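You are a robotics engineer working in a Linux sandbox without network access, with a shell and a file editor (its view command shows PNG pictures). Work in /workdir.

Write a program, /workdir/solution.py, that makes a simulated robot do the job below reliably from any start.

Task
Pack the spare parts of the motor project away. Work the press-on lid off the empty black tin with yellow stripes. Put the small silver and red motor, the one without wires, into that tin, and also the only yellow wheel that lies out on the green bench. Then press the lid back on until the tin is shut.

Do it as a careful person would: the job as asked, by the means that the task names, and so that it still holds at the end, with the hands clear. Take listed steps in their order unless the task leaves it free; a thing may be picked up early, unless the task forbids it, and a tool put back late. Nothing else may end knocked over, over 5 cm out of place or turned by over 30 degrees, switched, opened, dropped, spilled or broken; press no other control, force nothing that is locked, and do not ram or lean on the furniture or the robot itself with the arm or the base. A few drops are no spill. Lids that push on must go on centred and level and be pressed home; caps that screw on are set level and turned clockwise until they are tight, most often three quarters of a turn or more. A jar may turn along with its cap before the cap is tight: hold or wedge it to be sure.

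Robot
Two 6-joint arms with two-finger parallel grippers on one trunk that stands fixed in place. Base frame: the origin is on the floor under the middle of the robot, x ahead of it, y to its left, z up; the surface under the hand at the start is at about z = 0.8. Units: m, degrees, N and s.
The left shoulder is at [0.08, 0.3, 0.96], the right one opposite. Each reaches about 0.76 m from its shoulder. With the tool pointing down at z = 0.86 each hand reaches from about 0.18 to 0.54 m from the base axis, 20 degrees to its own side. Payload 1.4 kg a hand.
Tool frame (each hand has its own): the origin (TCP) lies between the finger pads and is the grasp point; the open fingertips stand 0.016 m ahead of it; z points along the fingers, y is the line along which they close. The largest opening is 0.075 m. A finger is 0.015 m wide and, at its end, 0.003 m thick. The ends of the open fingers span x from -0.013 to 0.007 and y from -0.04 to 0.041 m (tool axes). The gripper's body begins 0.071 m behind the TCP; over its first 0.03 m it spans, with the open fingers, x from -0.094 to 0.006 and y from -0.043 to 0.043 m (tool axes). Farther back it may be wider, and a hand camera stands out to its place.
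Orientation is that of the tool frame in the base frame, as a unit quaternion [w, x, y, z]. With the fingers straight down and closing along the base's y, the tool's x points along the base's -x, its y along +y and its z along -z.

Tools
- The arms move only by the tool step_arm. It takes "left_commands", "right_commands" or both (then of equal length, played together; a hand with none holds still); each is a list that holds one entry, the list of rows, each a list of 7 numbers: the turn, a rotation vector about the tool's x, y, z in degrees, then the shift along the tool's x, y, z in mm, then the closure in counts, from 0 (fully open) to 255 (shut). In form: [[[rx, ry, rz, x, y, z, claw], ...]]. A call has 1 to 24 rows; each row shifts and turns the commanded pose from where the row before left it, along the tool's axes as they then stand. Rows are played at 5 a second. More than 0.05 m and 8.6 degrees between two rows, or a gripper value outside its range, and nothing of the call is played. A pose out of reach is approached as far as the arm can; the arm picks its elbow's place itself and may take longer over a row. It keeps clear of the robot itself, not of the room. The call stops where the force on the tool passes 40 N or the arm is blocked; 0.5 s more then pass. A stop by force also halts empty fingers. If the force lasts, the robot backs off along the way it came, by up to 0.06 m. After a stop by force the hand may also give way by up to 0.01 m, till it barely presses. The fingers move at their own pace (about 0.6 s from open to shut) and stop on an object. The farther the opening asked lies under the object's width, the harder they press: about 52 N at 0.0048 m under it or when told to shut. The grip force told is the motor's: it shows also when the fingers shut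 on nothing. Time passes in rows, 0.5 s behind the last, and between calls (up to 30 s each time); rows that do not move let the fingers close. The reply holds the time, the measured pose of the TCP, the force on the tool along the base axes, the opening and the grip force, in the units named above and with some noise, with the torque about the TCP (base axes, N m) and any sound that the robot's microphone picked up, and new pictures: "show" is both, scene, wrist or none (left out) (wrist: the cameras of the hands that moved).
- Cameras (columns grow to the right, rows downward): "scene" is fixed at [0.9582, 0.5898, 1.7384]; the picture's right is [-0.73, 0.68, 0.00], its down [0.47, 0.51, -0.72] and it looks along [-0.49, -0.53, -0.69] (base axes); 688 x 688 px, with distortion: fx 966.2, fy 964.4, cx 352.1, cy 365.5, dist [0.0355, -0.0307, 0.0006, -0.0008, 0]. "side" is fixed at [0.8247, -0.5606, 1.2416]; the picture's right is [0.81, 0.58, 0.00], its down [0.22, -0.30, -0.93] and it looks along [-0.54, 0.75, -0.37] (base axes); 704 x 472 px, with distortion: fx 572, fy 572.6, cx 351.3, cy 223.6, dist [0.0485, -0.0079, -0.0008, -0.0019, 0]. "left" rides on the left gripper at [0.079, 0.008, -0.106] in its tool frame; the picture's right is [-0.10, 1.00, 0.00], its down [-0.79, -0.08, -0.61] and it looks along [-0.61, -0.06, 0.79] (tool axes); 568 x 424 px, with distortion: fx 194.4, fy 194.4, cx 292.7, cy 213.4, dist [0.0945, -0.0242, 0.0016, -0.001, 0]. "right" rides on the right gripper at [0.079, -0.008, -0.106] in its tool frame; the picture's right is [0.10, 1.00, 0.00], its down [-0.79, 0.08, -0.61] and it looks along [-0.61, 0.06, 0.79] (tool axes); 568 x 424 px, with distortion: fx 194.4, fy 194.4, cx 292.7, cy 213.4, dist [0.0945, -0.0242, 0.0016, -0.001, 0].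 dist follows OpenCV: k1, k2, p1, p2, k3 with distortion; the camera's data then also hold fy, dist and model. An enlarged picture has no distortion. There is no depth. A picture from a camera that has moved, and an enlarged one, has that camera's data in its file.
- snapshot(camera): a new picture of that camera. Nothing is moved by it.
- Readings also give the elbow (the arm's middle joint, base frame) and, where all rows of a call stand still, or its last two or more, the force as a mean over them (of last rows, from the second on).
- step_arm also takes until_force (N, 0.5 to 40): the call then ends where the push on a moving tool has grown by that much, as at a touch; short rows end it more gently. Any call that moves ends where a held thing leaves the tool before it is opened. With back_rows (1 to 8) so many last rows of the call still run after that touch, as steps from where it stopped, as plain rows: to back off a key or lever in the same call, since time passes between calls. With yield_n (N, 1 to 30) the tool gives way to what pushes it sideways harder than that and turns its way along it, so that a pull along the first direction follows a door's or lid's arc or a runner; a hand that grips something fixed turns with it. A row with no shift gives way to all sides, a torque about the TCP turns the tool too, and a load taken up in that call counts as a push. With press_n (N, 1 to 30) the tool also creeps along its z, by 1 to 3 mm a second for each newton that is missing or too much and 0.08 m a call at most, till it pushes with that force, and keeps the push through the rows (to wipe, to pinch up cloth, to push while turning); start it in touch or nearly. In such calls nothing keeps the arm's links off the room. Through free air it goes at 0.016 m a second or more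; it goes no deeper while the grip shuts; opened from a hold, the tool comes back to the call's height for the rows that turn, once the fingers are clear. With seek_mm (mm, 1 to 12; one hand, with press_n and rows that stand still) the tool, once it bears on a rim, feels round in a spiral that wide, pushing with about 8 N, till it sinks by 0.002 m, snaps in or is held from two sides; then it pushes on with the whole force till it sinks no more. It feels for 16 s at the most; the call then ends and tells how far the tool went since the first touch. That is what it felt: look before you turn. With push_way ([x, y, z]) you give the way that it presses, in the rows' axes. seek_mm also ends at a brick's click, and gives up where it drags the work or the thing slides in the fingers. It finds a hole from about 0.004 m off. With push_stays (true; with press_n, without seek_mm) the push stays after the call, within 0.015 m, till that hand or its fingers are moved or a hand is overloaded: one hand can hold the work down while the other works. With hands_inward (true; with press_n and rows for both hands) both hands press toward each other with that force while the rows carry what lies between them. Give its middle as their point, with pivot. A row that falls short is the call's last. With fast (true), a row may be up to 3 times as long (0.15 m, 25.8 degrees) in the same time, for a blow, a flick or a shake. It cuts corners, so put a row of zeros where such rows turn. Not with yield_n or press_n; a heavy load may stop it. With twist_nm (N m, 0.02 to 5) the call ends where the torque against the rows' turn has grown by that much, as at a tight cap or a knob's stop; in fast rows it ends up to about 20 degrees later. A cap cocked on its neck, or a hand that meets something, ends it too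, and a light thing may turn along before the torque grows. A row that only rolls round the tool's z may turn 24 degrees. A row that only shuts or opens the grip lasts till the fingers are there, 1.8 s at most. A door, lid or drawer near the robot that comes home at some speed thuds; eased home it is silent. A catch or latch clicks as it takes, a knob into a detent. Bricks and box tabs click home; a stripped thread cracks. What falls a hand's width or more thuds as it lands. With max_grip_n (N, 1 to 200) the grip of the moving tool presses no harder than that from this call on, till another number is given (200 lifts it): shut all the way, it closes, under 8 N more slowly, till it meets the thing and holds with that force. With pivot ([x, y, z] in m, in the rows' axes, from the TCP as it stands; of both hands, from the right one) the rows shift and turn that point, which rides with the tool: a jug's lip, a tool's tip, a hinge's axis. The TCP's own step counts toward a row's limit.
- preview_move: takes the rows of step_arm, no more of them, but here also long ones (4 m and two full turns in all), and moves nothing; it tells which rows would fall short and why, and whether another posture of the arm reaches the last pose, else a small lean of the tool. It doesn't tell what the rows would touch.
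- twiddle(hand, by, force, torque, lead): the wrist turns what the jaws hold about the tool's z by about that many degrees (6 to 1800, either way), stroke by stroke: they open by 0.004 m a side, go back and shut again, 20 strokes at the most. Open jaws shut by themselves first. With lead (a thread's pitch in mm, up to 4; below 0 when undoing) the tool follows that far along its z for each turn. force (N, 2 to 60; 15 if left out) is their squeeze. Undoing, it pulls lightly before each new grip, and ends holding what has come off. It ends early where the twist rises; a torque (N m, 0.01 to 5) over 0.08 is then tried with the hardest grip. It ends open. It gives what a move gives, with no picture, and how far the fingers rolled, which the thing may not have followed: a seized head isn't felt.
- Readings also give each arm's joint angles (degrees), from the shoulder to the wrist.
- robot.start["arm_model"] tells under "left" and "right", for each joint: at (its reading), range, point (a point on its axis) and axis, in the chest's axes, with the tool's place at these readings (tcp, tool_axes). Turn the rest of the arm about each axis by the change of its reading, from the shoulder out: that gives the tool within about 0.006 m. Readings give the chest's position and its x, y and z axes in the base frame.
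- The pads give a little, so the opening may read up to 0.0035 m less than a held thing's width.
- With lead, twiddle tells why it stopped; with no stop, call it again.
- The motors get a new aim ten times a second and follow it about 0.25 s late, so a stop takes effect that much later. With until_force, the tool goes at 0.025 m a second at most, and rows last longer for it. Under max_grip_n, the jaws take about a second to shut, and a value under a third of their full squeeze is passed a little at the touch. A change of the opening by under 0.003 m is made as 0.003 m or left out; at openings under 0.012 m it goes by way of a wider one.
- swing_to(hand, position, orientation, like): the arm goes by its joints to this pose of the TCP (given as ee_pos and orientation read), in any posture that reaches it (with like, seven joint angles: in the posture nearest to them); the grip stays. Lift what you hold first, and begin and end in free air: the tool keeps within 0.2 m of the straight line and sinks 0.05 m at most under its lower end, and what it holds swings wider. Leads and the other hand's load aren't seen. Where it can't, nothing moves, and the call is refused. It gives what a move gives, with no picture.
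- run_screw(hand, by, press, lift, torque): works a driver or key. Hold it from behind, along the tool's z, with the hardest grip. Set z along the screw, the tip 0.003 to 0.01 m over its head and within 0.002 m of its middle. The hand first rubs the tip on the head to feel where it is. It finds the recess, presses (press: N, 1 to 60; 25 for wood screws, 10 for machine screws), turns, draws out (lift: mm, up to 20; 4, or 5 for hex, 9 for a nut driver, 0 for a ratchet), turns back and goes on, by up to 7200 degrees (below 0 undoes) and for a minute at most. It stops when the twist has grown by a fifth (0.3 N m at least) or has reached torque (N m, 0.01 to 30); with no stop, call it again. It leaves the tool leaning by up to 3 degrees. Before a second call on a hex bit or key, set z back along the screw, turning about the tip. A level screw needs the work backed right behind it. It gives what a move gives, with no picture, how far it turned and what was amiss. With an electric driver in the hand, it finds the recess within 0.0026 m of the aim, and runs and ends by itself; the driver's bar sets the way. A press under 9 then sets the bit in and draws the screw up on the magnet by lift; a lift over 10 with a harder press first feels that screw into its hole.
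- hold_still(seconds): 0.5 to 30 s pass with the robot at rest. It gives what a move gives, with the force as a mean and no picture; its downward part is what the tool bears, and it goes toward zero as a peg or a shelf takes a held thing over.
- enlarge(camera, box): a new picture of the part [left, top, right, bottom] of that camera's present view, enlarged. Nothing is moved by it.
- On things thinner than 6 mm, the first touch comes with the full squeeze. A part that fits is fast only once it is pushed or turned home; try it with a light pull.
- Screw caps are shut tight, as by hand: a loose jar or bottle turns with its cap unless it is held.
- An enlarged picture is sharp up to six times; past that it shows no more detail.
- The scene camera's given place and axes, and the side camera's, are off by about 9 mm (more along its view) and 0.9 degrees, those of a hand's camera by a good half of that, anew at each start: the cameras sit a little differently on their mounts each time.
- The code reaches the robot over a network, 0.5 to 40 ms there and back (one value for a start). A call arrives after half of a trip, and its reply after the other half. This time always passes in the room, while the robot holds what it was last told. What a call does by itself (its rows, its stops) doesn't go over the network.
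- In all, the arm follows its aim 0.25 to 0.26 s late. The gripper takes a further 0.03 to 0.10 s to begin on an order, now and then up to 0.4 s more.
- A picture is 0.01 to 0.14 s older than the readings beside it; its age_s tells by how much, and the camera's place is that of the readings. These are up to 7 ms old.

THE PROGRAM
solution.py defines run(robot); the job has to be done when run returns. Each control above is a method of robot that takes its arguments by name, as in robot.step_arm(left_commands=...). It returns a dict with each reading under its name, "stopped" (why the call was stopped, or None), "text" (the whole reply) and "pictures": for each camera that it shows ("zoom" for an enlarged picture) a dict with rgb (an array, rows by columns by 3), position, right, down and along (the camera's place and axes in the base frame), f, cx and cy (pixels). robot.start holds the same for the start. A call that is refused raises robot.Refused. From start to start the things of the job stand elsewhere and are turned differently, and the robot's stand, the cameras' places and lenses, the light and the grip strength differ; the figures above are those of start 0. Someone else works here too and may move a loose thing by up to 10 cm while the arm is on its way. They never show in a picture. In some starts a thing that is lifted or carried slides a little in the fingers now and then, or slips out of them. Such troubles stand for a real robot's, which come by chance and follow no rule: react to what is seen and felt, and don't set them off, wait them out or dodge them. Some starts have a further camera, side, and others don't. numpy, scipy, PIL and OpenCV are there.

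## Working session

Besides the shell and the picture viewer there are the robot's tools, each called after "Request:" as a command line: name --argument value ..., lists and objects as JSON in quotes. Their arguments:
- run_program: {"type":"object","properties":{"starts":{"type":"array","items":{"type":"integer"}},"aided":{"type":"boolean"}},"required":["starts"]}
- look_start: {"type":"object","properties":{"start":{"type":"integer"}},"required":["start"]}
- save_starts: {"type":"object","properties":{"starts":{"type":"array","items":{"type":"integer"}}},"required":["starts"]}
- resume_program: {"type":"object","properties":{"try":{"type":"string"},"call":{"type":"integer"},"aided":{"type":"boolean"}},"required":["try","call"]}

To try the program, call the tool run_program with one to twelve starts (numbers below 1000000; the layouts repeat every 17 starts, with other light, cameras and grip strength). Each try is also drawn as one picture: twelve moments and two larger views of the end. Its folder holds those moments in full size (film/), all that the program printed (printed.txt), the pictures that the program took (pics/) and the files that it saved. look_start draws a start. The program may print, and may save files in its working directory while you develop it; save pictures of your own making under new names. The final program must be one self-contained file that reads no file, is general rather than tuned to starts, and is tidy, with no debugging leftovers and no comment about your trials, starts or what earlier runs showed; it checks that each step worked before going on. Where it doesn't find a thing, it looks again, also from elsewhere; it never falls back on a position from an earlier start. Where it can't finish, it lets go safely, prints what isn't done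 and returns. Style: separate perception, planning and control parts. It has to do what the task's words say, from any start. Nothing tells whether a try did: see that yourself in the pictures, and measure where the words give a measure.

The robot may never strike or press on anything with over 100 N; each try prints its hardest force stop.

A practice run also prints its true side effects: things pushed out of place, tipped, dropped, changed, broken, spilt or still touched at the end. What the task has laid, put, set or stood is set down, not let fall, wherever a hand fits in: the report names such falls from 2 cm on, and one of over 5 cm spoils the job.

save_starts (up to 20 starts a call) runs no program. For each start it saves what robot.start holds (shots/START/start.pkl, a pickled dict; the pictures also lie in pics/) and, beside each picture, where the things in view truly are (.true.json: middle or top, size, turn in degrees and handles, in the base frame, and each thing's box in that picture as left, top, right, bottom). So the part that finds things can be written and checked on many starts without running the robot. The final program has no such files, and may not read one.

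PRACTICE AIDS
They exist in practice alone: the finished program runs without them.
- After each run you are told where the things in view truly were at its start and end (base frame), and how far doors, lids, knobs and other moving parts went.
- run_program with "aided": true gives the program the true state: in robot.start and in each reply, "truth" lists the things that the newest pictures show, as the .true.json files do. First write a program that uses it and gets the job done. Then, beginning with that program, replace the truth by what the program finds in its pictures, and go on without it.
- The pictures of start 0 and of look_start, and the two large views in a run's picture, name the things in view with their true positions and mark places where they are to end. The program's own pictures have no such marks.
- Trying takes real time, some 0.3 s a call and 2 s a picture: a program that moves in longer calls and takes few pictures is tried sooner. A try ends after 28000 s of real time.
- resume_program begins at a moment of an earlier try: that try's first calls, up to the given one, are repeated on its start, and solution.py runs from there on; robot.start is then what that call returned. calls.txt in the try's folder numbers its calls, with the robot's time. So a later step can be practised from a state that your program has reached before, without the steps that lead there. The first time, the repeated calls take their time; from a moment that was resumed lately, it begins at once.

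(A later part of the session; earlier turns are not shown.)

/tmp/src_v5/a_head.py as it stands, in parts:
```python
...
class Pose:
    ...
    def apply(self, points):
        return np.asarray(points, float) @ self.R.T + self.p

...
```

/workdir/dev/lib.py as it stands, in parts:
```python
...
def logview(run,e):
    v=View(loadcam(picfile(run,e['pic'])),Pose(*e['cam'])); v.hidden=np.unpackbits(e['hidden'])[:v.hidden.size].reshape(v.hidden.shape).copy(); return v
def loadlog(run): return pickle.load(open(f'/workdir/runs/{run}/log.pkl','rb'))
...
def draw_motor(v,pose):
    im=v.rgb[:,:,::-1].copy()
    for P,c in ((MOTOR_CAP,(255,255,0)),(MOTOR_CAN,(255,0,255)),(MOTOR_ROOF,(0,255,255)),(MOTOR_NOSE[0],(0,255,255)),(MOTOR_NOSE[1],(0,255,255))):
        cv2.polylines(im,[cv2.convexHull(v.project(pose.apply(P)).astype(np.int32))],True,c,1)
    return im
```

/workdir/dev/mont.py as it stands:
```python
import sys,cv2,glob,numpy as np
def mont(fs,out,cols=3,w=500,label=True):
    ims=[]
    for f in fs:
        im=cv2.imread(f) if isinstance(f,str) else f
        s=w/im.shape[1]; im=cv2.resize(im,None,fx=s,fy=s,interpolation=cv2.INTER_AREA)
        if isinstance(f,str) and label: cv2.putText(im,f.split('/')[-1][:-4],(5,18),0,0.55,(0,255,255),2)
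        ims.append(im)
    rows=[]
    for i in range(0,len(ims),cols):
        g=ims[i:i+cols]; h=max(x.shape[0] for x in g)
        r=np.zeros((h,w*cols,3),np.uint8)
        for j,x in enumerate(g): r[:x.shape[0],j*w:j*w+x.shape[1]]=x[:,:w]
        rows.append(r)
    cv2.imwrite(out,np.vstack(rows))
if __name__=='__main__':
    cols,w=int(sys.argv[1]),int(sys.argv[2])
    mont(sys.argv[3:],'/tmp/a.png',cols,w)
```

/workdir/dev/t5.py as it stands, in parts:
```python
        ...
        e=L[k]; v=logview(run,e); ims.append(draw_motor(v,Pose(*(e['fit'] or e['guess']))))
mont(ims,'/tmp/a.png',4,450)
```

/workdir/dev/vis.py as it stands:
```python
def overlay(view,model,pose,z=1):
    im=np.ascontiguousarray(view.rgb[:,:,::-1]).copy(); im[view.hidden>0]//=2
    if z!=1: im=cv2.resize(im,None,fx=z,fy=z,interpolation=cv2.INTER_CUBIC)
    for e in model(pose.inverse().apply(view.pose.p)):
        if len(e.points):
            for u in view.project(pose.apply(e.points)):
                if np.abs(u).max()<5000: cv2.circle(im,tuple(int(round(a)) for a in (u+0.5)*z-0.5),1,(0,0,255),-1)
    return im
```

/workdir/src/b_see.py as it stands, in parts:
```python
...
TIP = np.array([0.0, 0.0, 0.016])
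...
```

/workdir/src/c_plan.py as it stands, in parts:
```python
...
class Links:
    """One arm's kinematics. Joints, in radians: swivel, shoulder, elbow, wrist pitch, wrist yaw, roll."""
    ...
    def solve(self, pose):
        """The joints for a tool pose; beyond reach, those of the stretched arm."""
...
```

Request:
run_program --starts '[205,203,201,211,200,206]' --aided false

```text
start 205: the program ran to its end; ended at 317 s after 383 calls; force stops 0; side effects: none; picture: runs/043_start205/film.png
truly, at the start (base frame, m): empty wax polish tin middle [0.416, -0.048, 0.835], turned 78.0 degrees; spare motor middle [0.515, -0.102, 0.808], turned -90.0 degrees; push-on toy wheel middle [0.561, 0.326, 0.803], turned 132.0 degrees; lid middle [0.416, -0.048, 0.873], turned 78.0 degrees; lolly stick middle [0.603, 0.475, 0.801], turned -92.0 degrees; white motor lead middle [0.664, -0.202, 0.809]; lolly stick middle [0.625, 0.49, 0.801], turned -87.0 degrees; blue motor lead middle [0.683, -0.206, 0.809]; sawn pine block middle [0.7, -0.335, 0.81], turned 5.0 degrees; wired motor middle [0.675, -0.173, 0.808], turned 90.0 degrees; hot glue stick middle [0.679, 0.431, 0.803], turned -171.0 degrees; hot glue stick middle [0.696, 0.415, 0.803], turned 177.0 degrees; hot glue stick middle [0.717, 0.42, 0.803], turned 4.0 degrees; red push-in terminal middle [0.757, -0.259, 0.809], turned to 0.0 degrees (shut 0.0, open 90.0); black push-in terminal middle [0.757, -0.241, 0.809], turned to 0.0 degrees (shut 0.0, open 90.0); toy phone bottle middle [0.668, 0.047, 0.81], turned 87.0 degrees
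truly, at the end (base frame, m): empty wax polish tin middle [0.416, -0.047, 0.835], turned 79.0 degrees; lolly stick middle [0.603, 0.475, 0.801], turned -92.0 degrees; wood offcut middle [0.63, -0.39, 0.805], turned -75.0 degrees; wood offcut middle [0.615, -0.48, 0.805], turned -35.0 degrees; lid middle [0.416, -0.047, 0.873], turned 78.0 degrees; lolly stick middle [0.625, 0.49, 0.801], turned -87.0 degrees; hot glue stick middle [0.679, 0.431, 0.803], turned -171.0 degrees; sawn pine block middle [0.7, -0.335, 0.81], turned 5.0 degrees; hot glue stick middle [0.696, 0.415, 0.803], turned 177.0 degrees; sanding block middle [0.66, -0.58, 0.815], turned -10.0 degrees; hot glue stick middle [0.717, 0.42, 0.803], turned 4.0 degrees; wired motor middle [0.675, -0.173, 0.808], turned 90.0 degrees; wood offcut middle [0.725, -0.47, 0.804], turned 5.0 degrees
truly, parts that move: red push-in terminal turns from 0 (shut) to 90 (open) degrees: 0 at the start, 0 to 0 on the way, 0 at the end; black push-in terminal turns from 0 (shut) to 90 (open) degrees: 0 at the start, 0 to 0 on the way, 0 at the end; battery box switch slides from 0 (shut) to 8 (open) mm: -0 at the start, -0 to -0 on the way, -0 at the end; pinwheel pin turns from 0 (shut) to 360 (open) degrees: 0 at the start, 0 to 0 on the way, 0 at the end; red spare motor shaft turns from 0 (shut) to 360 (open) degrees: 0 at the start, -2.1 to 0 on the way, -2.1 at the end; wired motor shaft turns from 0 (shut) to 360 (open) degrees: 0 at the start, 0 to 0 on the way, 0 at the end; glue gun trigger slides from 0 (shut) to 12 (open) mm: -0 at the start, -0 to -0 on the way, -0 at the end; glue gun switch slides from 0 (shut) to 8 (open) mm: 8 at the start, 8 to 8 on the way, 8 at the end
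98 flank 98 dot 100
[365]   seat offset [-0.11  0.19  2.28]
[368]     see tin #210 [415.  -46.6 805.1] lean 0.1 rim 89 band 100 foot 98 flank 98 dot 100
[368]   lid offset [-0.08 -0.04  1.09]
[375]   press 5 [ 1.82  1.06 74.71]
[376]   press 12 [ 0.57  1.32 73.48]
[377]     heard snap
[377]   press 18 [-0.01  1.34 71.75]
[381]     see tin #211 [415.3 -47.3 804.8] lean 0.1 rim 100 band 100 foot 98 flank 98 lid 100 dot 100
[381]   lid offset [ 0.63  0.22 -0.63]
[381] DONE pressing the lid on
The parts are packed and the tin is shut.
calls 383 t 316.7 looks 154 place: n 21 iters 0.7 unsettled 0
.........................................................................................................................................................................................................................................................................................................................................................................................................................................................................................................................................................................................................................................................................................................................................................................................................................................................................................................................................................................................................................................................................................................................................................................................................................................................................................................................................................................................................................................................................................................................................................................................................................................................................................................................................................................................................................................................................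...................................................................................................

start 203: the program ran to its end; ended at 272 s after 281 calls; force stops 0; side effects: none; picture: runs/043_start203/film.png
truly, at the start (base frame, m): empty wax polish tin middle [0.481, 0.085, 0.835], turned -42.0 degrees; spare motor middle [0.465, -0.102, 0.808], turned -90.0 degrees; push-on toy wheel middle [0.399, 0.147, 0.803], turned -174.0 degrees; wood offcut middle [0.58, -0.39, 0.805], turned -75.0 degrees; lid middle [0.481, 0.085, 0.873], turned -42.0 degrees; lolly stick middle [0.553, 0.475, 0.801], turned -92.0 degrees; white motor lead middle [0.614, -0.202, 0.809]; wood offcut middle [0.565, -0.48, 0.805], turned -35.0 degrees; sawn pine block middle [0.65, -0.335, 0.81], turned 5.0 degrees; blue motor lead middle [0.633, -0.206, 0.809]; wired motor middle [0.625, -0.173, 0.808], turned 90.0 degrees; lolly stick middle [0.575, 0.49, 0.801], turned -87.0 degrees; hot glue stick middle [0.629, 0.431, 0.803], turned -171.0 degrees; wired motor shaft middle [0.625, -0.154, 0.807], turned to 0.0 degrees (shut 0.0, open 360.0); hot glue stick middle [0.646, 0.415, 0.803], turned 177.0 degrees; hot glue stick middle [0.667, 0.42, 0.803], turned 4.0 degrees
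truly, at the end (base frame, m): empty wax polish tin middle [0.48, 0.087, 0.835], turned -42.0 degrees; lolly stick middle [0.553, 0.475, 0.801], turned -92.0 degrees; wood offcut middle [0.58, -0.39, 0.805], turned -75.0 degrees; wood offcut middle [0.565, -0.48, 0.805], turned -35.0 degrees; lolly stick middle [0.575, 0.49, 0.801], turned -87.0 degrees; lid middle [0.48, 0.087, 0.873], turned -21.0 degrees; hot glue stick middle [0.629, 0.431, 0.803], turned -171.0 degrees; sawn pine block middle [0.65, -0.335, 0.81], turned 5.0 degrees; hot glue stick middle [0.646, 0.415, 0.803], turned 177.0 degrees; white motor lead middle [0.614, -0.202, 0.809]; blue motor lead middle [0.633, -0.206, 0.809]; hot glue stick middle [0.667, 0.42, 0.803], turned 4.0 degrees; sanding block middle [0.61, -0.58, 0.815], turned -10.0 degrees; wired motor middle [0.625, -0.173, 0.808], turned 90.0 degrees; wood offcut middle [0.675, -0.47, 0.804], turned 5.0 degrees; wired motor shaft middle [0.625, -0.154, 0.807], turned to 0.0 degrees (shut 0.0, open 360.0)
truly, parts that move: wired motor shaft turns from 0 (shut) to 360 (open) degrees: 0 at the start, 0 to 0 on the way, 0 at the end; red push-in terminal turns from 0 (shut) to 90 (open) degrees: 0 at the start, 0 to 0 on the way, 0 at the end; black push-in terminal turns from 0 (shut) to 90 (open) degrees: 0 at the start, 0 to 0 on the way, 0 at the end; red spare motor shaft turns from 0 (shut) to 360 (open) degrees: 0 at the start, 0 to 0 on the way, -0 at the end; pinwheel pin turns from 0 (shut) to 360 (open) degrees: 0 at the start, 0 to 0 on the way, 0 at the end
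1  85.9 802.4] lean 0.0 rim 93 band 100 foot 93 flank 87 dot 100
[266]   seat offset [-0.23  0.15  2.46]
[269]     see tin #97 [477.6  84.9 803.4] lean 0.0 rim 95 band 100 foot 90 flank 86 dot 100
[269]   lid offset [0.09 0.07 1.05]
[274]   press 5 [ 1.6  -0.29 74.65]
[275]     heard snap
[275]   press 12 [ 0.74 -0.22 72.33]
[279]     see tin #98 [477.8  85.6 803. ] lean 0.1 rim 95 band 100 foot 90 flank 91 lid 14 dot 100
[279]   lid offset [ 0.34 -0.14 -0.32]
[279] DONE pressing the lid on
The parts are packed and the tin is shut.
calls 281 t 272.3 looks 69 place: n 26 iters 0.7 unsettled 0
.........................................................................................................................................................................................................................................................................................................................................................................................................................................................................................................................................................................................................................................................................................................................................................................................................................................................................................................................................................................................................................................................................................................................................................................................................................................................................................................................................................................................................................................................................................................................................................................................................................................................................................................................................................................................................................................................................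...................................................................................................

start 201: the program ran to its end; ended at 404 s after 459 calls; force stops 0; side effects: none; picture: runs/043_start201/film.png
truly, at the start (base frame, m): empty wax polish tin middle [0.387, 0.078, 0.835], turned 1.0 degrees; spare motor middle [0.515, -0.102, 0.808], turned -90.0 degrees; push-on toy wheel middle [0.481, 0.235, 0.803], turned -160.0 degrees; lid middle [0.387, 0.078, 0.873], turned 1.0 degrees; red spare motor shaft middle [0.515, -0.121, 0.807], turned to 0.0 degrees (shut 0.0, open 360.0); wood offcut middle [0.63, -0.39, 0.805], turned -75.0 degrees; lolly stick middle [0.603, 0.475, 0.801], turned -92.0 degrees; wood offcut middle [0.615, -0.48, 0.805], turned -35.0 degrees; white motor lead middle [0.664, -0.202, 0.809]; lolly stick middle [0.625, 0.49, 0.801], turned -87.0 degrees; blue motor lead middle [0.683, -0.206, 0.809]; sawn pine block middle [0.7, -0.335, 0.81], turned 5.0 degrees; wired motor middle [0.675, -0.173, 0.808], turned 90.0 degrees; red push-in terminal middle [0.757, -0.259, 0.809], turned to 0.0 degrees (shut 0.0, open 90.0); toy phone bottle middle [0.668, 0.047, 0.81], turned 87.0 degrees; black push-in terminal middle [0.757, -0.241, 0.809], turned to 0.0 degrees (shut 0.0, open 90.0)
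truly, at the end (base frame, m): empty wax polish tin middle [0.387, 0.078, 0.835], turned -1.0 degrees; lid middle [0.387, 0.078, 0.873], turned -19.0 degrees; lolly stick middle [0.603, 0.475, 0.801], turned -92.0 degrees; wood offcut middle [0.63, -0.39, 0.805], turned -75.0 degrees; wood offcut middle [0.615, -0.48, 0.805], turned -35.0 degrees; lolly stick middle [0.625, 0.49, 0.801], turned -87.0 degrees; hot glue stick middle [0.679, 0.431, 0.803], turned -171.0 degrees; hot glue stick middle [0.696, 0.415, 0.803], turned 177.0 degrees; sawn pine block middle [0.7, -0.335, 0.81], turned 5.0 degrees; sanding block middle [0.66, -0.58, 0.815], turned -10.0 degrees; hot glue stick middle [0.717, 0.42, 0.803], turned 4.0 degrees; wired motor middle [0.675, -0.173, 0.808], turned 90.0 degrees; wood offcut middle [0.725, -0.47, 0.804], turned 5.0 degrees
truly, parts that move: red spare motor shaft turns from 0 (shut) to 360 (open) degrees: 0 at the start, 0 to 0.2 on the way, 0.2 at the end; red push-in terminal turns from 0 (shut) to 90 (open) degrees: 0 at the start, 0 to 0 on the way, 0 at the end; black push-in terminal turns from 0 (shut) to 90 (open) degrees: 0 at the start, 0 to 0 on the way, 0 at the end; pinwheel pin turns from 0 (shut) to 360 (open) degrees: 0 at the start, 0 to 0 on the way, 0 at the end; wired motor shaft turns from 0 (shut) to 360 (open) degrees: 0 at the start, 0 to 0 on the way, 0 at the end; battery box switch slides from 0 (shut) to 8 (open) mm: -0 at the start, -0 to -0 on the way, -0 at the end
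 98 flank 98 dot 100
[440]   seat offset [-0.15  0.13  3.65]
[443]     see tin #134 [384.5  82.  802.8] lean 0.1 rim 78 band 100 foot 98 flank 98 dot 100
[443]   lid offset [ 0.39 -0.55  0.66]
[451]   press 5 [ 0.27 -0.61 74.49]
[452]   press 12 [-0.21  0.04 73.28]
[453]     heard snap
[453]   press 18 [-0.24  1.22 71.05]
[457]     see tin #135 [384.3  81.9 802.8] lean 0.1 rim 80 band 100 foot 98 flank 95 lid 100 dot 100
[457]   lid offset [ 0.21 -0.3  -0.42]
[457] DONE pressing the lid on
The parts are packed and the tin is shut.
calls 459 t 404.2 looks 102 place: n 41 iters 0.6 unsettled 9
.........................................................................................................................................................................................................................................................................................................................................................................................................................................................................................................................................................................................................................................................................................................................................................................................................................................................................................................................................................................................................................................................................................................................................................................................................................................................................................................................................................................................................................................................................................................................................................................................................................................................................................................................................................................................................................................................................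...................................................................................................

start 211: the program ran to its end; ended at 461 s after 517 calls; force stops 0; side effects: none; picture: runs/043_start211/film.png
truly, at the start (base frame, m): empty wax polish tin middle [0.437, 0.023, 0.835], turned 123.0 degrees; spare motor middle [0.515, -0.102, 0.808], turned -90.0 degrees; push-on toy wheel middle [0.479, 0.146, 0.803], turned -20.0 degrees; red spare motor shaft middle [0.515, -0.121, 0.807], turned to 0.0 degrees (shut 0.0, open 360.0); wood offcut middle [0.63, -0.39, 0.805], turned -75.0 degrees; lid middle [0.437, 0.023, 0.873], turned 123.0 degrees; lolly stick middle [0.603, 0.475, 0.801], turned -92.0 degrees; white motor lead middle [0.664, -0.202, 0.809]; wood offcut middle [0.615, -0.48, 0.805], turned -35.0 degrees; lolly stick middle [0.625, 0.49, 0.801], turned -87.0 degrees; blue motor lead middle [0.683, -0.206, 0.809]; sawn pine block middle [0.7, -0.335, 0.81], turned 5.0 degrees; wired motor middle [0.675, -0.173, 0.808], turned 90.0 degrees; hot glue stick middle [0.717, 0.42, 0.803], turned 4.0 degrees; red push-in terminal middle [0.757, -0.259, 0.809], turned to 0.0 degrees (shut 0.0, open 90.0); black push-in terminal middle [0.757, -0.241, 0.809], turned to 0.0 degrees (shut 0.0, open 90.0)
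truly, at the end (base frame, m): empty wax polish tin middle [0.439, 0.022, 0.835], turned 128.0 degrees; lolly stick middle [0.603, 0.475, 0.801], turned -92.0 degrees; wood offcut middle [0.63, -0.39, 0.805], turned -75.0 degrees; wood offcut middle [0.615, -0.48, 0.805], turned -35.0 degrees; lolly stick middle [0.625, 0.49, 0.801], turned -87.0 degrees; lid middle [0.439, 0.022, 0.873], turned 137.0 degrees; hot glue stick middle [0.679, 0.431, 0.803], turned -171.0 degrees; sawn pine block middle [0.7, -0.335, 0.81], turned 5.0 degrees; hot glue stick middle [0.696, 0.415, 0.803], turned 177.0 degrees; blue motor lead middle [0.683, -0.206, 0.809]; sanding block middle [0.66, -0.58, 0.815], turned -10.0 degrees; hot glue stick middle [0.717, 0.42, 0.803], turned 4.0 degrees; wired motor middle [0.675, -0.173, 0.808], turned 90.0 degrees; wood offcut middle [0.725, -0.47, 0.804], turned 5.0 degrees
truly, parts that move: red spare motor shaft turns from 0 (shut) to 360 (open) degrees: 0 at the start, -0.1 to 0.7 on the way, 0.7 at the end; red push-in terminal turns from 0 (shut) to 90 (open) degrees: 0 at the start, 0 to 0 on the way, 0 at the end; black push-in terminal turns from 0 (shut) to 90 (open) degrees: 0 at the start, 0 to 0 on the way, 0 at the end; pinwheel pin turns from 0 (shut) to 360 (open) degrees: 0 at the start, 0 to 0 on the way, 0 at the end; wired motor shaft turns from 0 (shut) to 360 (open) degrees: 0 at the start, 0 to 0 on the way, 0 at the end; battery box switch slides from 0 (shut) to 8 (open) mm: -0 at the start, -0 to -0 on the way, -0 at the end
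nk 50 dot 100
[499]   seat offset [-0.02 -0.01  3.02]
[502]     see tin #189 [436.1  20.7 806.9] lean 0.4 rim 63 band 100 foot 83 flank 50 lid 57 dot 100
[502]   lid offset [ 0.34 -0.21  0.74]
[509]   press 5 [-0.94  1.5  72.21]
[510]   press 12 [-2.01  1.41 70.89]
[511]     heard snap
[511]   press 18 [-2.8   1.62 68.36]
[515]     see tin #190 [435.9  21.2 805. ] lean 0.4 rim 98 band 100 foot 88 flank 55 lid 100 dot 100
[515]   lid offset [ 0.39 -0.2  -0.42]
[515] DONE pressing the lid on
The parts are packed and the tin is shut.
calls 517 t 460.7 looks 137 place: n 32 iters 0.6 unsettled 8
.........................................................................................................................................................................................................................................................................................................................................................................................................................................................................................................................................................................................................................................................................................................................................................................................................................................................................................................................................................................................................................................................................................................................................................................................................................................................................................................................................................................................................................................................................................................................................................................................................................................................................................................................................................................................................................................................................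...................................................................................................

start 200: the program ran to its end; ended at 300 s after 364 calls; force stops 0; side effects: none; picture: runs/043_start200/film.png
truly, at the start (base frame, m): empty wax polish tin middle [0.338, 0.078, 0.835], turned 163.0 degrees; spare motor middle [0.465, -0.102, 0.808], turned -90.0 degrees; push-on toy wheel middle [0.474, 0.262, 0.803], turned -37.0 degrees; red spare motor shaft middle [0.465, -0.121, 0.807], turned to 0.0 degrees (shut 0.0, open 360.0); wood offcut middle [0.58, -0.39, 0.805], turned -75.0 degrees; lid middle [0.338, 0.078, 0.873], turned 163.0 degrees; lolly stick middle [0.553, 0.475, 0.801], turned -92.0 degrees; white motor lead middle [0.614, -0.202, 0.809]; wood offcut middle [0.565, -0.48, 0.805], turned -35.0 degrees; sawn pine block middle [0.65, -0.335, 0.81], turned 5.0 degrees; blue motor lead middle [0.633, -0.206, 0.809]; lolly stick middle [0.575, 0.49, 0.801], turned -87.0 degrees; wired motor middle [0.625, -0.173, 0.808], turned 90.0 degrees; hot glue stick middle [0.629, 0.431, 0.803], turned -171.0 degrees; hot glue stick middle [0.646, 0.415, 0.803], turned 177.0 degrees; hot glue stick middle [0.667, 0.42, 0.803], turned 4.0 degrees
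truly, at the end (base frame, m): empty wax polish tin middle [0.337, 0.078, 0.835], turned 159.0 degrees; wood offcut middle [0.58, -0.39, 0.805], turned -75.0 degrees; lolly stick middle [0.553, 0.475, 0.801], turned -92.0 degrees; wood offcut middle [0.565, -0.48, 0.805], turned -35.0 degrees; lid middle [0.337, 0.078, 0.873], turned 171.0 degrees; lolly stick middle [0.575, 0.49, 0.801], turned -87.0 degrees; hot glue stick middle [0.629, 0.431, 0.803], turned -171.0 degrees; sawn pine block middle [0.65, -0.335, 0.81], turned 5.0 degrees; hot glue stick middle [0.646, 0.415, 0.803], turned 177.0 degrees; sanding block middle [0.61, -0.58, 0.815], turned -10.0 degrees; hot glue stick middle [0.667, 0.42, 0.803], turned 4.0 degrees; wired motor middle [0.625, -0.173, 0.808], turned 90.0 degrees; wood offcut middle [0.675, -0.47, 0.804], turned 5.0 degrees; red push-in terminal middle [0.707, -0.259, 0.809], turned to 0.0 degrees (shut 0.0, open 90.0); black push-in terminal middle [0.707, -0.241, 0.809], turned to 0.0 degrees (shut 0.0, open 90.0); plywood base board middle [0.61, 0.65, 0.804], turned -86.0 degrees
truly, parts that move: red spare motor shaft turns from 0 (shut) to 360 (open) degrees: 0 at the start, 0 to 0 on the way, -0 at the end; red push-in terminal turns from 0 (shut) to 90 (open) degrees: 0 at the start, 0 to 0 on the way, 0 at the end; black push-in terminal turns from 0 (shut) to 90 (open) degrees: 0 at the start, 0 to 0 on the way, 0 at the end; battery box switch slides from 0 (shut) to 8 (open) mm: -0 at the start, -0 to -0 on the way, -0 at the end; wired motor shaft turns from 0 (shut) to 360 (open) degrees: 0 at the start, 0 to 0 on the way, 0 at the end; pinwheel pin turns from 0 (shut) to 360 (open) degrees: 0 at the start, 0 to 0 on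 the way, 0 at the end
 91 flank 88 dot 100
[344]   seat offset [ 0.12 -0.05  2.88]
[347]     see tin #190 [335.4  78.5 803.7] lean 0.0 rim 75 band 100 foot 88 flank 87 dot 100
[347]   lid offset [ 0.78 -0.43  0.37]
[356]   press 5 [-0.19  2.24 74.72]
[357]   press 12 [-1.62  2.34 73.41]
[358]     heard snap
[358]   press 18 [-2.21  2.86 72.28]
[362]     see tin #191 [336.1  79.7 803.5] lean 0.2 rim 80 band 100 foot 86 flank 86 lid 100 dot 100
[362]   lid offset [ 0.56 -0.31 -0.66]
[362] DONE pressing the lid on
The parts are packed and the tin is shut.
calls 364 t 300.2 looks 140 place: n 21 iters 0.7 unsettled 0
..................................................................................................................................................................................................................................................................................................................................................................................................................................................................................................................................................................................................................................................................................................................................................................................................................................................................................................................................................................................................................................................................................................................................................................................................................................................................................................................................................................................................................................................................................................................................................................................................................................................................................................................................................................................................................................................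..........................................................................................................................

start 206: the program ran to its end; ended at 284 s after 363 calls; force stops 0; side effects: none; picture: runs/043_start206/film.png
truly, at the start (base frame, m): empty wax polish tin middle [0.468, 0.175, 0.835], turned -108.0 degrees; spare motor middle [0.465, -0.102, 0.808], turned -90.0 degrees; push-on toy wheel middle [0.386, 0.205, 0.803], turned -153.0 degrees; lid middle [0.468, 0.175, 0.873], turned -108.0 degrees; wood offcut middle [0.58, -0.39, 0.805], turned -75.0 degrees; lolly stick middle [0.553, 0.475, 0.801], turned -92.0 degrees; white motor lead middle [0.614, -0.202, 0.809]; wood offcut middle [0.565, -0.48, 0.805], turned -35.0 degrees; blue motor lead middle [0.633, -0.206, 0.809]; sawn pine block middle [0.65, -0.335, 0.81], turned 5.0 degrees; wired motor middle [0.625, -0.173, 0.808], turned 90.0 degrees; lolly stick middle [0.575, 0.49, 0.801], turned -87.0 degrees; hot glue stick middle [0.629, 0.431, 0.803], turned -171.0 degrees; hot glue stick middle [0.646, 0.415, 0.803], turned 177.0 degrees; hot glue stick middle [0.667, 0.42, 0.803], turned 4.0 degrees; red push-in terminal middle [0.707, -0.259, 0.809], turned to 0.0 degrees (shut 0.0, open 90.0)
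truly, at the end (base frame, m): empty wax polish tin middle [0.47, 0.176, 0.835], turned -102.0 degrees; lid middle [0.47, 0.176, 0.873], turned -78.0 degrees; lolly stick middle [0.553, 0.475, 0.801], turned -92.0 degrees; wood offcut middle [0.58, -0.39, 0.805], turned -75.0 degrees; wood offcut middle [0.565, -0.48, 0.805], turned -35.0 degrees; lolly stick middle [0.575, 0.49, 0.801], turned -87.0 degrees; hot glue stick middle [0.629, 0.431, 0.803], turned -171.0 degrees; hot glue stick middle [0.646, 0.415, 0.803], turned 177.0 degrees; sawn pine block middle [0.65, -0.335, 0.81], turned 5.0 degrees; white motor lead middle [0.614, -0.202, 0.809]; hot glue stick middle [0.667, 0.42, 0.803], turned 4.0 degrees; blue motor lead middle [0.633, -0.206, 0.809]; sanding block middle [0.61, -0.58, 0.815], turned -10.0 degrees; wired motor middle [0.625, -0.173, 0.808], turned 90.0 degrees; wood offcut middle [0.675, -0.47, 0.804], turned 5.0 degrees; red push-in terminal middle [0.707, -0.259, 0.809], turned to 0.0 degrees (shut 0.0, open 90.0)
truly, parts that move: red push-in terminal turns from 0 (shut) to 90 (open) degrees: 0 at the start, 0 to 0 on the way, 0 at the end; black push-in terminal turns from 0 (shut) to 90 (open) degrees: 0 at the start, 0 to 0 on the way, 0 at the end; battery box switch slides from 0 (shut) to 8 (open) mm: -0 at the start, -0 to -0 on the way, -0 at the end; red spare motor shaft turns from 0 (shut) to 360 (open) degrees: 0 at the start, 0 to 0 on the way, 0 at the end; pinwheel pin turns from 0 (shut) to 360 (open) degrees: 0 at the start, 0 to 0 on the way, 0 at the end; wired motor shaft turns from 0 (shut) to 360 (open) degrees: 0 at the start, 0 to 0 on the way, 0 at the end
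 81 flank 92 dot 100
[343]   seat offset [-0.29 -0.29  2.63]
[346]     see tin #188 [468.1 175.7 803.9] lean 0.1 rim 97 band 100 foot 83 flank 85 dot 100
[346]   lid offset [-0.32 -0.17  1.37]
[355]   press 5 [ 1.6   1.52 74.47]
[356]   press 12 [ 0.64  1.95 72.95]
[357]     heard snap
[357]   press 18 [-0.35  2.08 70.82]
[361]     see tin #189 [468.2 176.1 803.9] lean 0.1 rim 94 band 100 foot 88 flank 84 lid 100 dot 100
[361]   lid offset [ 0.07 -0.06 -0.03]
[361] DONE pressing the lid on
The parts are packed and the tin is shut.
calls 363 t 283.8 looks 139 place: n 22 iters 0.7 unsettled 0
.........................................................................................................................................................................................................................................................................................................................................................................................................................................................................................................................................................................................................................................................................................................................................................................................................................................................................................................................................................................................................................................................................................................................................................................................................................................................................................................................................................................................................................................................................................................................................................................................................................................................................................................................................................................................................................................................................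...................................................................................................
```

```bash
cd /workdir && for s in 200 201 203 205 206 211; do echo == $s; grep "pry w\|Setback\|TEST\|held up\|kept\|gripped" runs/043_start$s/printed.txt | cut -c1-130; done
```

```text
== 200
[23] TEST askew 0.003
[29]   pry w 70.0 push 70.3 full 69.3 False
[75]   gripped motor 0.0192
[80] TEST DROP motor 0.042 0.0
Setback: test drop
[116]   gripped motor 0.019
[157]   gripped wheel 0.0283
[162] TEST DROP wheel 0.028 0.0
Setback: test drop
[313]   gripped lid 0.0685
== 201
[24] TEST askew 0.003
[37]     held up [-0.53  0.8  -1.7 ] [-0.19  1.39  0.87 -1.37  1.48  0.  ]
[52]     held up [-0.25  0.98 -1.61] [-0.39  1.42  1.14 -1.48  2.07  0.  ]
[67]     held up [-0.52 -0.44 -2.24] [-0.27  1.09  1.04 -1.98  2.33  0.  ]
[82]     held up [-0.86  0.11 -2.05] [-0.36  0.74  1.64 -2.64  1.87  0.  ]
[86]   pry w 63.2 full 63.2 True
[94] TEST askew -0.004
[107]     held up [-1.07 -0.59 -2.77] [-0.19  1.68  2.21 -2.91 -1.62  0.  ]
[122]     held up [-3.02  0.47 -3.4 ] [ 0.25  1.61  1.75 -0.7  -0.75  0.  ]
[137]     held up [-2.28  0.33 -2.94] [ 0.17  1.3   2.49 -2.01 -0.58  0.  ]
[152]     held up [-3.31  0.22 -3.29] [ 0.13  0.65  2.49 -1.94 -0.46  0.  ]
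[156]   pry w 63.0 full 63.0 True
[194]   pry w 70.0 push 70.0 full 68.2 False
[244]     kept True
[245]   gripped motor 0.0192
[250] TEST DROP motor 0.042 0.0
Setback: test drop
[304]   gripped motor 0.019
[341]   gripped wheel 0.028
[346] TEST DROP wheel 0.042 0.0006
Setback: test drop
[373]   gripped wheel 0.0292
[416]   gripped lid 0.0686
== 203
[23] TEST askew 0.003
[31]   pry w 69.3 push 69.3 full 68.4 tip 68.4 tip 68.4 False
[78]   gripped motor 0.0191
[83] TEST DROP motor 0.036 0.0
Setback: test drop
[111]   gripped motor 0.0191
[150]   gripped wheel 0.0281
[155] TEST DROP wheel 0.042 0.0
Setback: test drop
[189]   gripped wheel 0.0281
[237]   gripped lid 0.0687
== 205
[24] TEST askew 0.003
[32]   pry w 70.5 push 70.5 full 68.6 False
[85]     kept True
[86]   gripped motor 0.0192
[91] TEST DROP motor 0.028 0.0
Setback: test drop
[243]   gripped wheel 0.0292
[248] TEST DROP wheel 0.036 0.0005
Setback: test drop
[298]   gripped wheel 0.0294
[345]   gripped lid 0.0686
== 206
[22] TEST askew 0.003
[36]   pry w 69.2 push 69.2 full 68.6 tip 68.6 tip 68.5 False
[80]   gripped motor 0.0187
[85] TEST DROP motor 0.028 0.0
Setback: test drop
[237]   gripped wheel 0.0294
[242] TEST DROP wheel 0.07 0.0
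Setback: test drop
[270]   gripped wheel 0.0287
[314]   gripped lid 0.0685
== 211
[25] TEST askew 0.003
[40]   pry w 69.1 push 69.1 full 68.4 tip 68.4 tip 68.4 False
[91]     kept True
[92]   gripped motor 0.0189
[97] TEST DROP motor 0.042 0.0002
Setback: test drop
[145]     kept False
Setback: the motor is not where it was
Setback: the motor is not where it was
[264]   gripped motor 0.0191
[381]   gripped wheel 0.0281
[386] TEST DROP wheel 0.036 0.0
Setback: test drop
[423]   gripped wheel 0.0284
[473]   gripped lid 0.0698
```

```bash
cd /workdir && sed -n '/TEST DROP motor/,/gripped motor/p' runs/043_start211/printed.txt | grep -v "None None None" | cut -c1-140; cd dev; python3 - <<'E'
from lib import *
ims=[]
run='043_start211'
L=[e for e in loadlog(run) if e['kind']=='motor' and e['side'] and e['pic']>36][:12]
for e in L:
    v=logview(run,e); im=draw_motor(v,Pose(*(e['fit'] or e['guess']))); im[v.hidden>0]//=2; cv2.putText(im,'%d %s'%(e['pic'],bool(e['fit'])),(10,30),0,1,(0,255,255),2); ims.append(im)
mont(ims,'/tmp/a.png',4,400)
E
```

```text
[97] TEST DROP motor 0.042 0.0002
Setback: test drop
[108]     see tin #40 [453.   29.4 813.1] lean 0.6 rim 72 band 100 foot 98 flank 86 mouth 91
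[110]     see motor #42 [484.2 -50.2 803.7] lean 0.0 cap 74 outline 59
[114]     see motor #46 [464.7 -36.9 801.6] lean 0.0 cap 91 outline 69
[116]     see motor #48 [ 683.8 -171.1  807. ] lean 0.0 cap 44 outline 54
[122]     see motor #54 [460.4 -19.  806.7] lean 0.0 cap 84 outline 80
[122] engage motor right 80 45 0.054 -36 [460.42 -18.97 800.  ]
[125]     see motor #55 [470.2 -26.4 806.7] lean 0.0 cap 76 outline 64
[128]     see tin #58 [451.7  22.5 804.9] lean 4.1 rim 52 band 92 foot 0 flank 12 mouth 83
[128]   room 0.012937729330843112
[131]     see motor #59 [468.2 -29.6 806.7] lean 0.0 cap 71 outline 47
[131]   line_up motor h 48.6 err [-3.2  2.1  1.4] [-0.1 -0.5  0. ]
[134]     see motor #60 [463.7 -23.6 804. ] lean 0.0 cap 71 outline 35
[134]   line_up motor h 26.2 err [ 6.9  1.1 -2.2] [-0.3 -0.   6.7]
[140]     touch z [ 1.5  0.2 -4.  -4.4 -4.7] xy [ 0.3 -1.1] [-0.1 -0.8] eased [ 0.2 -1.1 -1.8]
[140]   floor 4.2
[145]     kept False
Setback: the motor is not where it was
[155]     see tin #71 [452.8  29.2 812.9] lean 0.6 rim 72 band 100 foot 100 flank 86 mouth 89
[157]     see motor #73 [483.8 -49.3 802.9] lean 0.0 cap 75 outline 59
[161]     see motor #77 [467.2 -32.5 804.8] lean 0.0 cap 89 outline 68
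[163]     see motor #79 [466.7 -34.  803.7] lean 0.0 cap 90 outline 68
[169]     see motor #85 [468.9 -24.7 806.7] lean 0.0 cap 67 outline 50
[170]     see motor #86 [466.6 -20.6 803.9] lean 0.0 cap 68 outline 52
[176]     see motor #89 [484.3 -49.9 803.6] lean 0.0 cap 75 outline 59
[180]     see motor #93 [466.1 -34.7 803.2] lean 0.0 cap 90 outline 70
[180] engage motor right 30 45 0.046 124 [466.1  -34.73 800.  ]
[186]     see motor #96 [408.5 -63.7 811.2] lean 0.0 cap 79 outline 68
Setback: the motor is not where it was
[197]     see tin #102 [452.8  29.3 812.9] lean 0.6 rim 72 band 100 foot 98 flank 70 mouth 93
[199]     see motor #104 [434.  -94.7 805.9] lean 0.0 cap 86 outline 70
[204]     see motor #109 [ 684.8 -167.5  809. ] lean 0.0 cap 43 outline 55
[207]     see motor #112 [401.5 -40.8 804. ] lean 0.0 cap 73 outline 63
[211]     see motor #116 [409.2 -62.  809.7] lean 0.0 cap 79 outline 67
[218]     see motor #120 [432.8 -93.5 804.4] lean 0.0 cap 86 outline 71
[218] engage motor right 0 10 0.046 189 [432.76 -93.48 800.  ]
[222]     see motor #121 [410.9 -60.6 800.9] lean 0.0 cap 83 outline 87
[222] engage motor right -10 10 0.046 173 [410.86 -60.62 800.  ]
[225]     see motor #122 [404.3 -58.1 806.1] lean 0.0 cap 84 outline 84
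[227]     see tin #124 [434.1  31.8 807.8] lean 2.8 rim 100 band 100 foot 96 flank 97 mouth 95
[227]   room 0.012844642623253542
[242]     see motor #125 [407.8 -59.6 803.8] lean 0.0 cap 79 outline 82
[242]   line_up motor h 29.2 err [ 9.5  3.2 20.8] [ 0.4 -0.9 -0.1]
[256]     see motor #126 [412.6 -61.8 800.7] lean 0.0 cap 79 outline 79
[256]   line_up motor h 14.3 err [ 5.2 -1.9  9.7] [-0.6  0.5  0.2]
[262]     touch z [-3.  -3.3 -3.8 -4.  -4.2] xy [-2.5  1.3] [-2.   1.5] eased [-1.7  1.5 -2.7]
[262]   floor 3.3
[263]     see motor #127 [412.3 -62.2 800.7] lean 0.0 cap 77 outline 75
[263]   at bench motor [-1.6 -1.8]
[264]   gripped motor 0.0191
```

View /tmp/a.png

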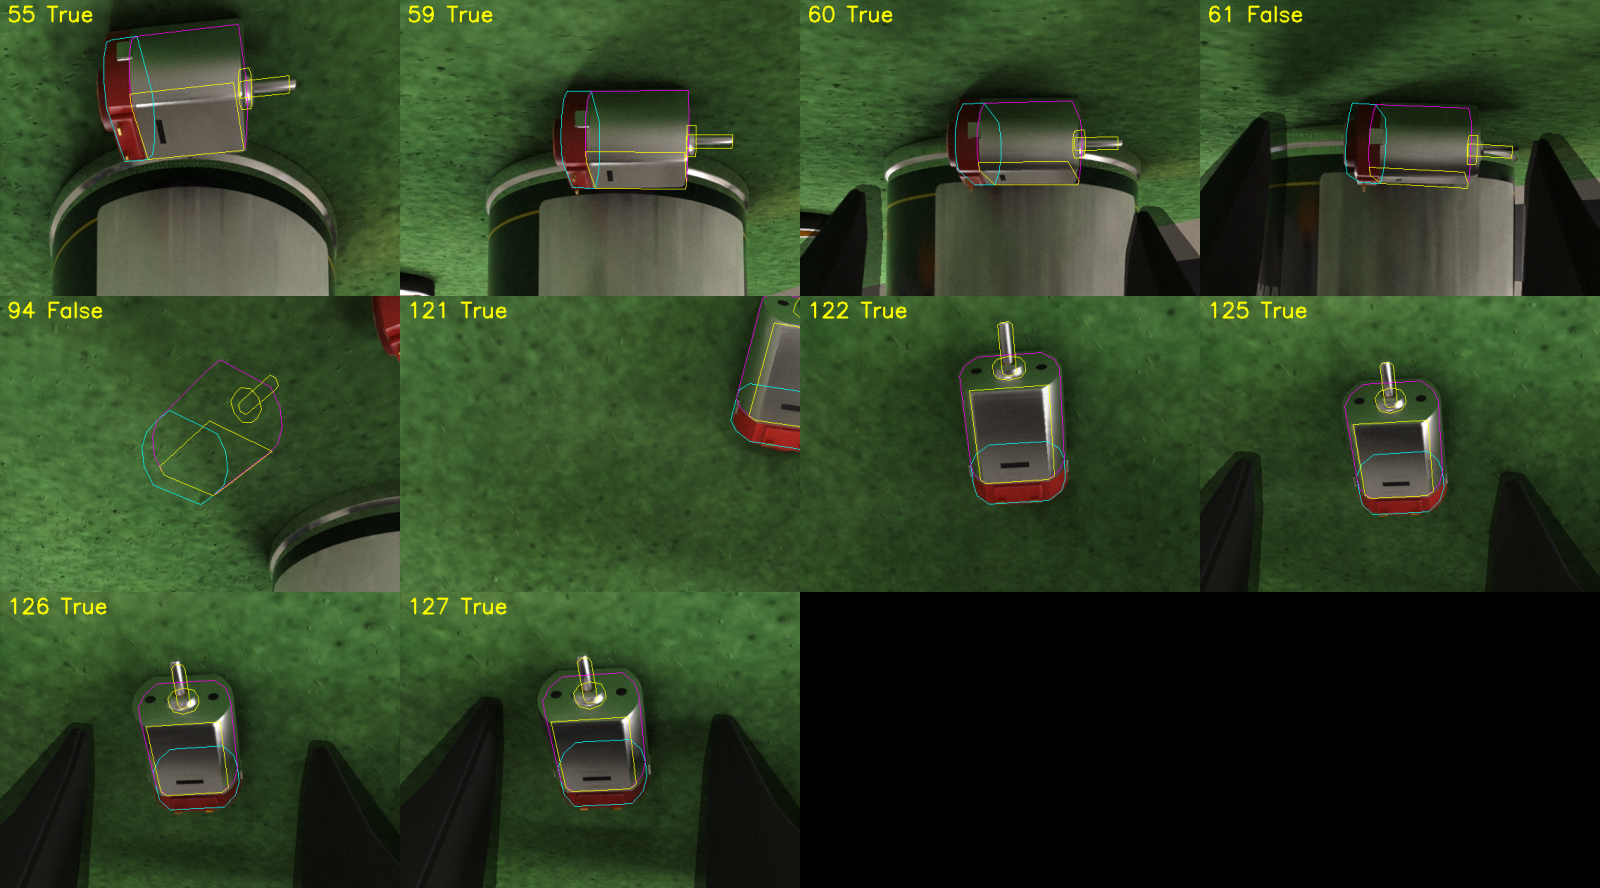

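```bash
cd /workdir && grep -n "TEXT" runs/04[0-3]*/printed.txt | cut -c1-330 | head -20; sed -n '/\[264\]/,$p' runs/043_start211/printed.txt | grep "line_up\|engage\|in tin" | cut -c1-120
```

```text
[265] engage tin right 60 23 0.075 44 [434.06  31.78 800.  ]
[282]   line_up tin h 69.1 err [ 4.3 -1.3 15.9] [-0.2 -0.2  0.3]
[296]   line_up tin h 67.3 err [ 4.  -1.6 17.7] [-0.1 -0.   0.1]
[310]   line_up tin h 67.6 err [ 3.7 -2.2 17.4] [-0.1 -0.   0.1]
[324]   line_up tin h 67.5 err [ 3.5 -2.6 17.5] [-0.   0.   0.1]
[350]   in tin 23 36 [-4.22  0.41  7.01] 0.0187
[359] engage wheel left -20 20 0.05 192 [500.87 123.58 800.  ]
[363] engage wheel left -20 20 0.05 192 [476.28 146.89 800.  ]
[370]   line_up wheel h 53.0 err [-1.9 -2.3 -3. ] [ 0.4  0.7 -0.2]
[373]   line_up wheel h 16.5 err [ 0.2 -0.2 -1.5] [0.  0.1 0.2]
[395] engage wheel left -90 38 0.05 177 [480.65  76.43 800.  ]
[399] engage wheel left -10 20 0.05 189 [457.22  98.37 800.  ]
[403] engage wheel left -100 38 0.05 173 [460.45  97.16 800.  ]
[412]   line_up wheel h 49.4 err [ 3.  -0.9  0.6] [-0.9 -0.4  0. ]
[415]   line_up wheel h 13.9 err [0.8 0.6 1.1] [-0.3 -0.2 -0.3]
[424] engage tin left -20 23 0.075 46 [438.39  26.49 800.  ]
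[432]   line_up tin h 85.1 err [ 0.8  0.2 -0.1] [-0.1  0.1 -0.4]
[435]   in tin 23 28 [-0.89  1.1   0.28] 0.0283
[452] engage lid left -10 20 0.075 192 [384.53 158.75 800.  ]
[460]   line_up lid h 50.3 err [-1.1  0.7 -0.3] [-0.   0.7 -0.2]
[464]   line_up lid h 12.6 err [-0.3 -1.  -0.6] [ 0.1  0.4 -0.1]
[475] engage tin left -20 20.403986478834103 0.075 46 [438.01  25.87 800.  ]
[481]   line_up tin h 101.1 err [-0.4  0.4  0.1] [0.2 0.2 0.1]
[488]   line_up tin h 84.5 err [-0.5 -0.  -1.3] [-0.   0.3  0.1]
```

```bash
cd /workdir/dev && python3 - <<'E'
from lib import *
run='043_start211'
s=json.load(open(f'/workdir/runs/{run}/pics/002_right.json')); 
eye=None
for e in loadlog(run):
    if e['side']=='right':
        t=Pose(*e['tool']); print(e['pic'],e['kind'],(t.apply(TIP)*1000).round(1),np.degrees(e['skew']).round(1), np.degrees(Links([0.06,-0.3,0.96]).solve(t)).round())
for f in sorted(glob.glob(f'/workdir/runs/{run}/pics/*_right.json'),key=lambda f:int(os.path.basename(f).split('_')[0])):
    c=json.load(open(f)); print(os.path.basename(f),c['position'],c['along'])
E
sed -n '143,226p' ../runs/043_start211/calls.txt | grep step_arm | tr '\n' ';'
```

```text
11 tin [466.6 -16.1 916.2] [0. 0. 0.] [35. 35. 57. 62.  2.  5.]
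25 motor [ 538.3 -128.8  916.5] [ 2.   4.3 -1. ] [ 9. 42. 51. 71. 42. 66.]
26 motor [ 522.6 -100.8  913.2] [ 2.   4.3 -1. ] [15. 40. 52. 69. 33. 58.]
30 motor [521.4 -97.1 859.8] [ 2.   4.3 -1. ] [16. 40. 64. 55. 33. 56.]
31 motor [516.9 -98.8 834.7] [ 2.   4.3 -1. ] [16. 41. 69. 50. 33. 55.]
32 motor [514.8 -99.5 813.4] [ 2.   4.3 -1. ] [16. 42. 72. 45. 33. 54.]
55 motor [458.8 -19.  913.8] [ 2.   4.3 -1. ] [24. 45. 45. 84. 44. 80.]
59 motor [468.  -23.1 855.3] [ 2.   4.3 -1. ] [23. 51. 47. 79. 44. 86.]
60 motor [466.4 -26.6 830.2] [ 2.   4.3 -1. ] [22. 52. 51. 75. 45. 87.]
61 motor [462.6 -22.  812.4] [ 2.   4.3 -1. ] [23. 58. 45. 80. 45. 95.]
94 motor [462.5 -39.2 879.8] [ 2.   4.3 -1. ] [27. 22. 93. 25. 22. 25.]
121 motor [428.5 -94.9 879.7] [ 2.   4.3 -1. ] [ 29.  35.  63.  72.  -3. -20.]
122 motor [407.6 -61.5 879.8] [ 2.   4.3 -1. ] [ 33.  35.  63.  74.  -6. -37.]
125 motor [401.  -62.2 832.9] [ 2.   4.3 -1. ] [ 34.  37.  71.  65.  -6. -38.]
126 motor [410.5 -59.8 815.1] [ 2.   4.3 -1. ] [ 33.  39.  72.  60.  -6. -38.]
127 motor [413.8 -60.5 805.1] [ 2.   4.3 -1. ] [ 33.  40.  72.  59.  -6. -37.]
128 tin [430.9  26.6 905.7] [ 2.   4.3 -1. ] [40. 38. 54. 65.  7. 18.]
129 tin [433.1  31.  877.9] [ 1.2  4.5 -0.6] [40. 41. 56. 62.  7. 18.]
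130 tin [433.1  31.4 876.5] [ 1.1  4.6 -0.5] [40. 41. 56. 61.  8. 18.]
131 tin [433.1  31.3 876.9] [ 1.2  4.6 -0.6] [40. 41. 56. 62.  8. 18.]
132 tin [433.3  31.  876.9] [ 1.2  4.6 -0.6] [40. 41. 56. 61.  8. 18.]
000_right.json [0.3194, -0.3063, 0.9912] [0.6158, 0.0612, -0.7856]
002_right.json [0.3194, -0.3061, 0.9912] [0.6159, 0.0615, -0.7855]
086_right.json [0.5068, -0.239, 0.9514] [0.1091, 0.9788, -0.1736]
105_right.json [0.4923, -0.2373, 0.8514] [0.1548, 0.9733, -0.1694]
114_right.json [0.3695, -0.1004, 0.9835] [0.6439, 0.6328, -0.43]
138_right.json [0.3687, -0.1013, 0.9862] [0.6436, 0.6286, -0.4365]
144_right.json [0.5097, -0.153, 0.936] [-0.3532, 0.9337, -0.0589]
161_right.json [0.5367, -0.145, 0.8325] [-0.516, 0.8555, -0.0445]
188_right.json [0.5545, -0.1388, 0.8939] [-0.5098, 0.8584, -0.0569]
207_right.json [0.3988, -0.1665, 0.9017] [0.442, 0.8952, -0.0579]
232_right.json [0.3965, -0.1682, 0.9018] [0.4437, 0.8939, -0.0632]
250_right.json [0.3023, -0.0623, 0.9803] [0.7848, 0.0161, -0.6195]
391_right.json [0.3711, -0.0877, 0.9668] [0.3907, 0.8125, -0.4328]
146 131.7 s step_arm;147 132.8 s step_arm;148 134.9 s step_arm;149 136.3 s step_arm;172 143.7 s step_arm;173 148.6 s step_arm;174 151.9 s step_arm;181 156.9 s step_arm;182 158.0 s step_arm;183 162.0 s step_arm;187 163.5 s step_arm;188 164.7 s step_arm;189 165.8 s step_arm;190 166.5 s step_arm;191 167.7 s step_arm;214 175.1 s step_arm;215 179.1 s step_arm;216 182.4 s step_arm;219 186.5 s step_arm;220 187.6 s step_arm;221 191.2 s step_arm;223 192.6 s step_arm;224 194.4 s step_arm;
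```

```bash
cd /workdir && cat > solution.py <<'E'
def run(robot):
    s = robot.start
    print(s["text"][:1500]); print({k: v for k, v in s.items() if k not in ("text", "pictures", "arm_model")})
E
```

```text
(no output)
```

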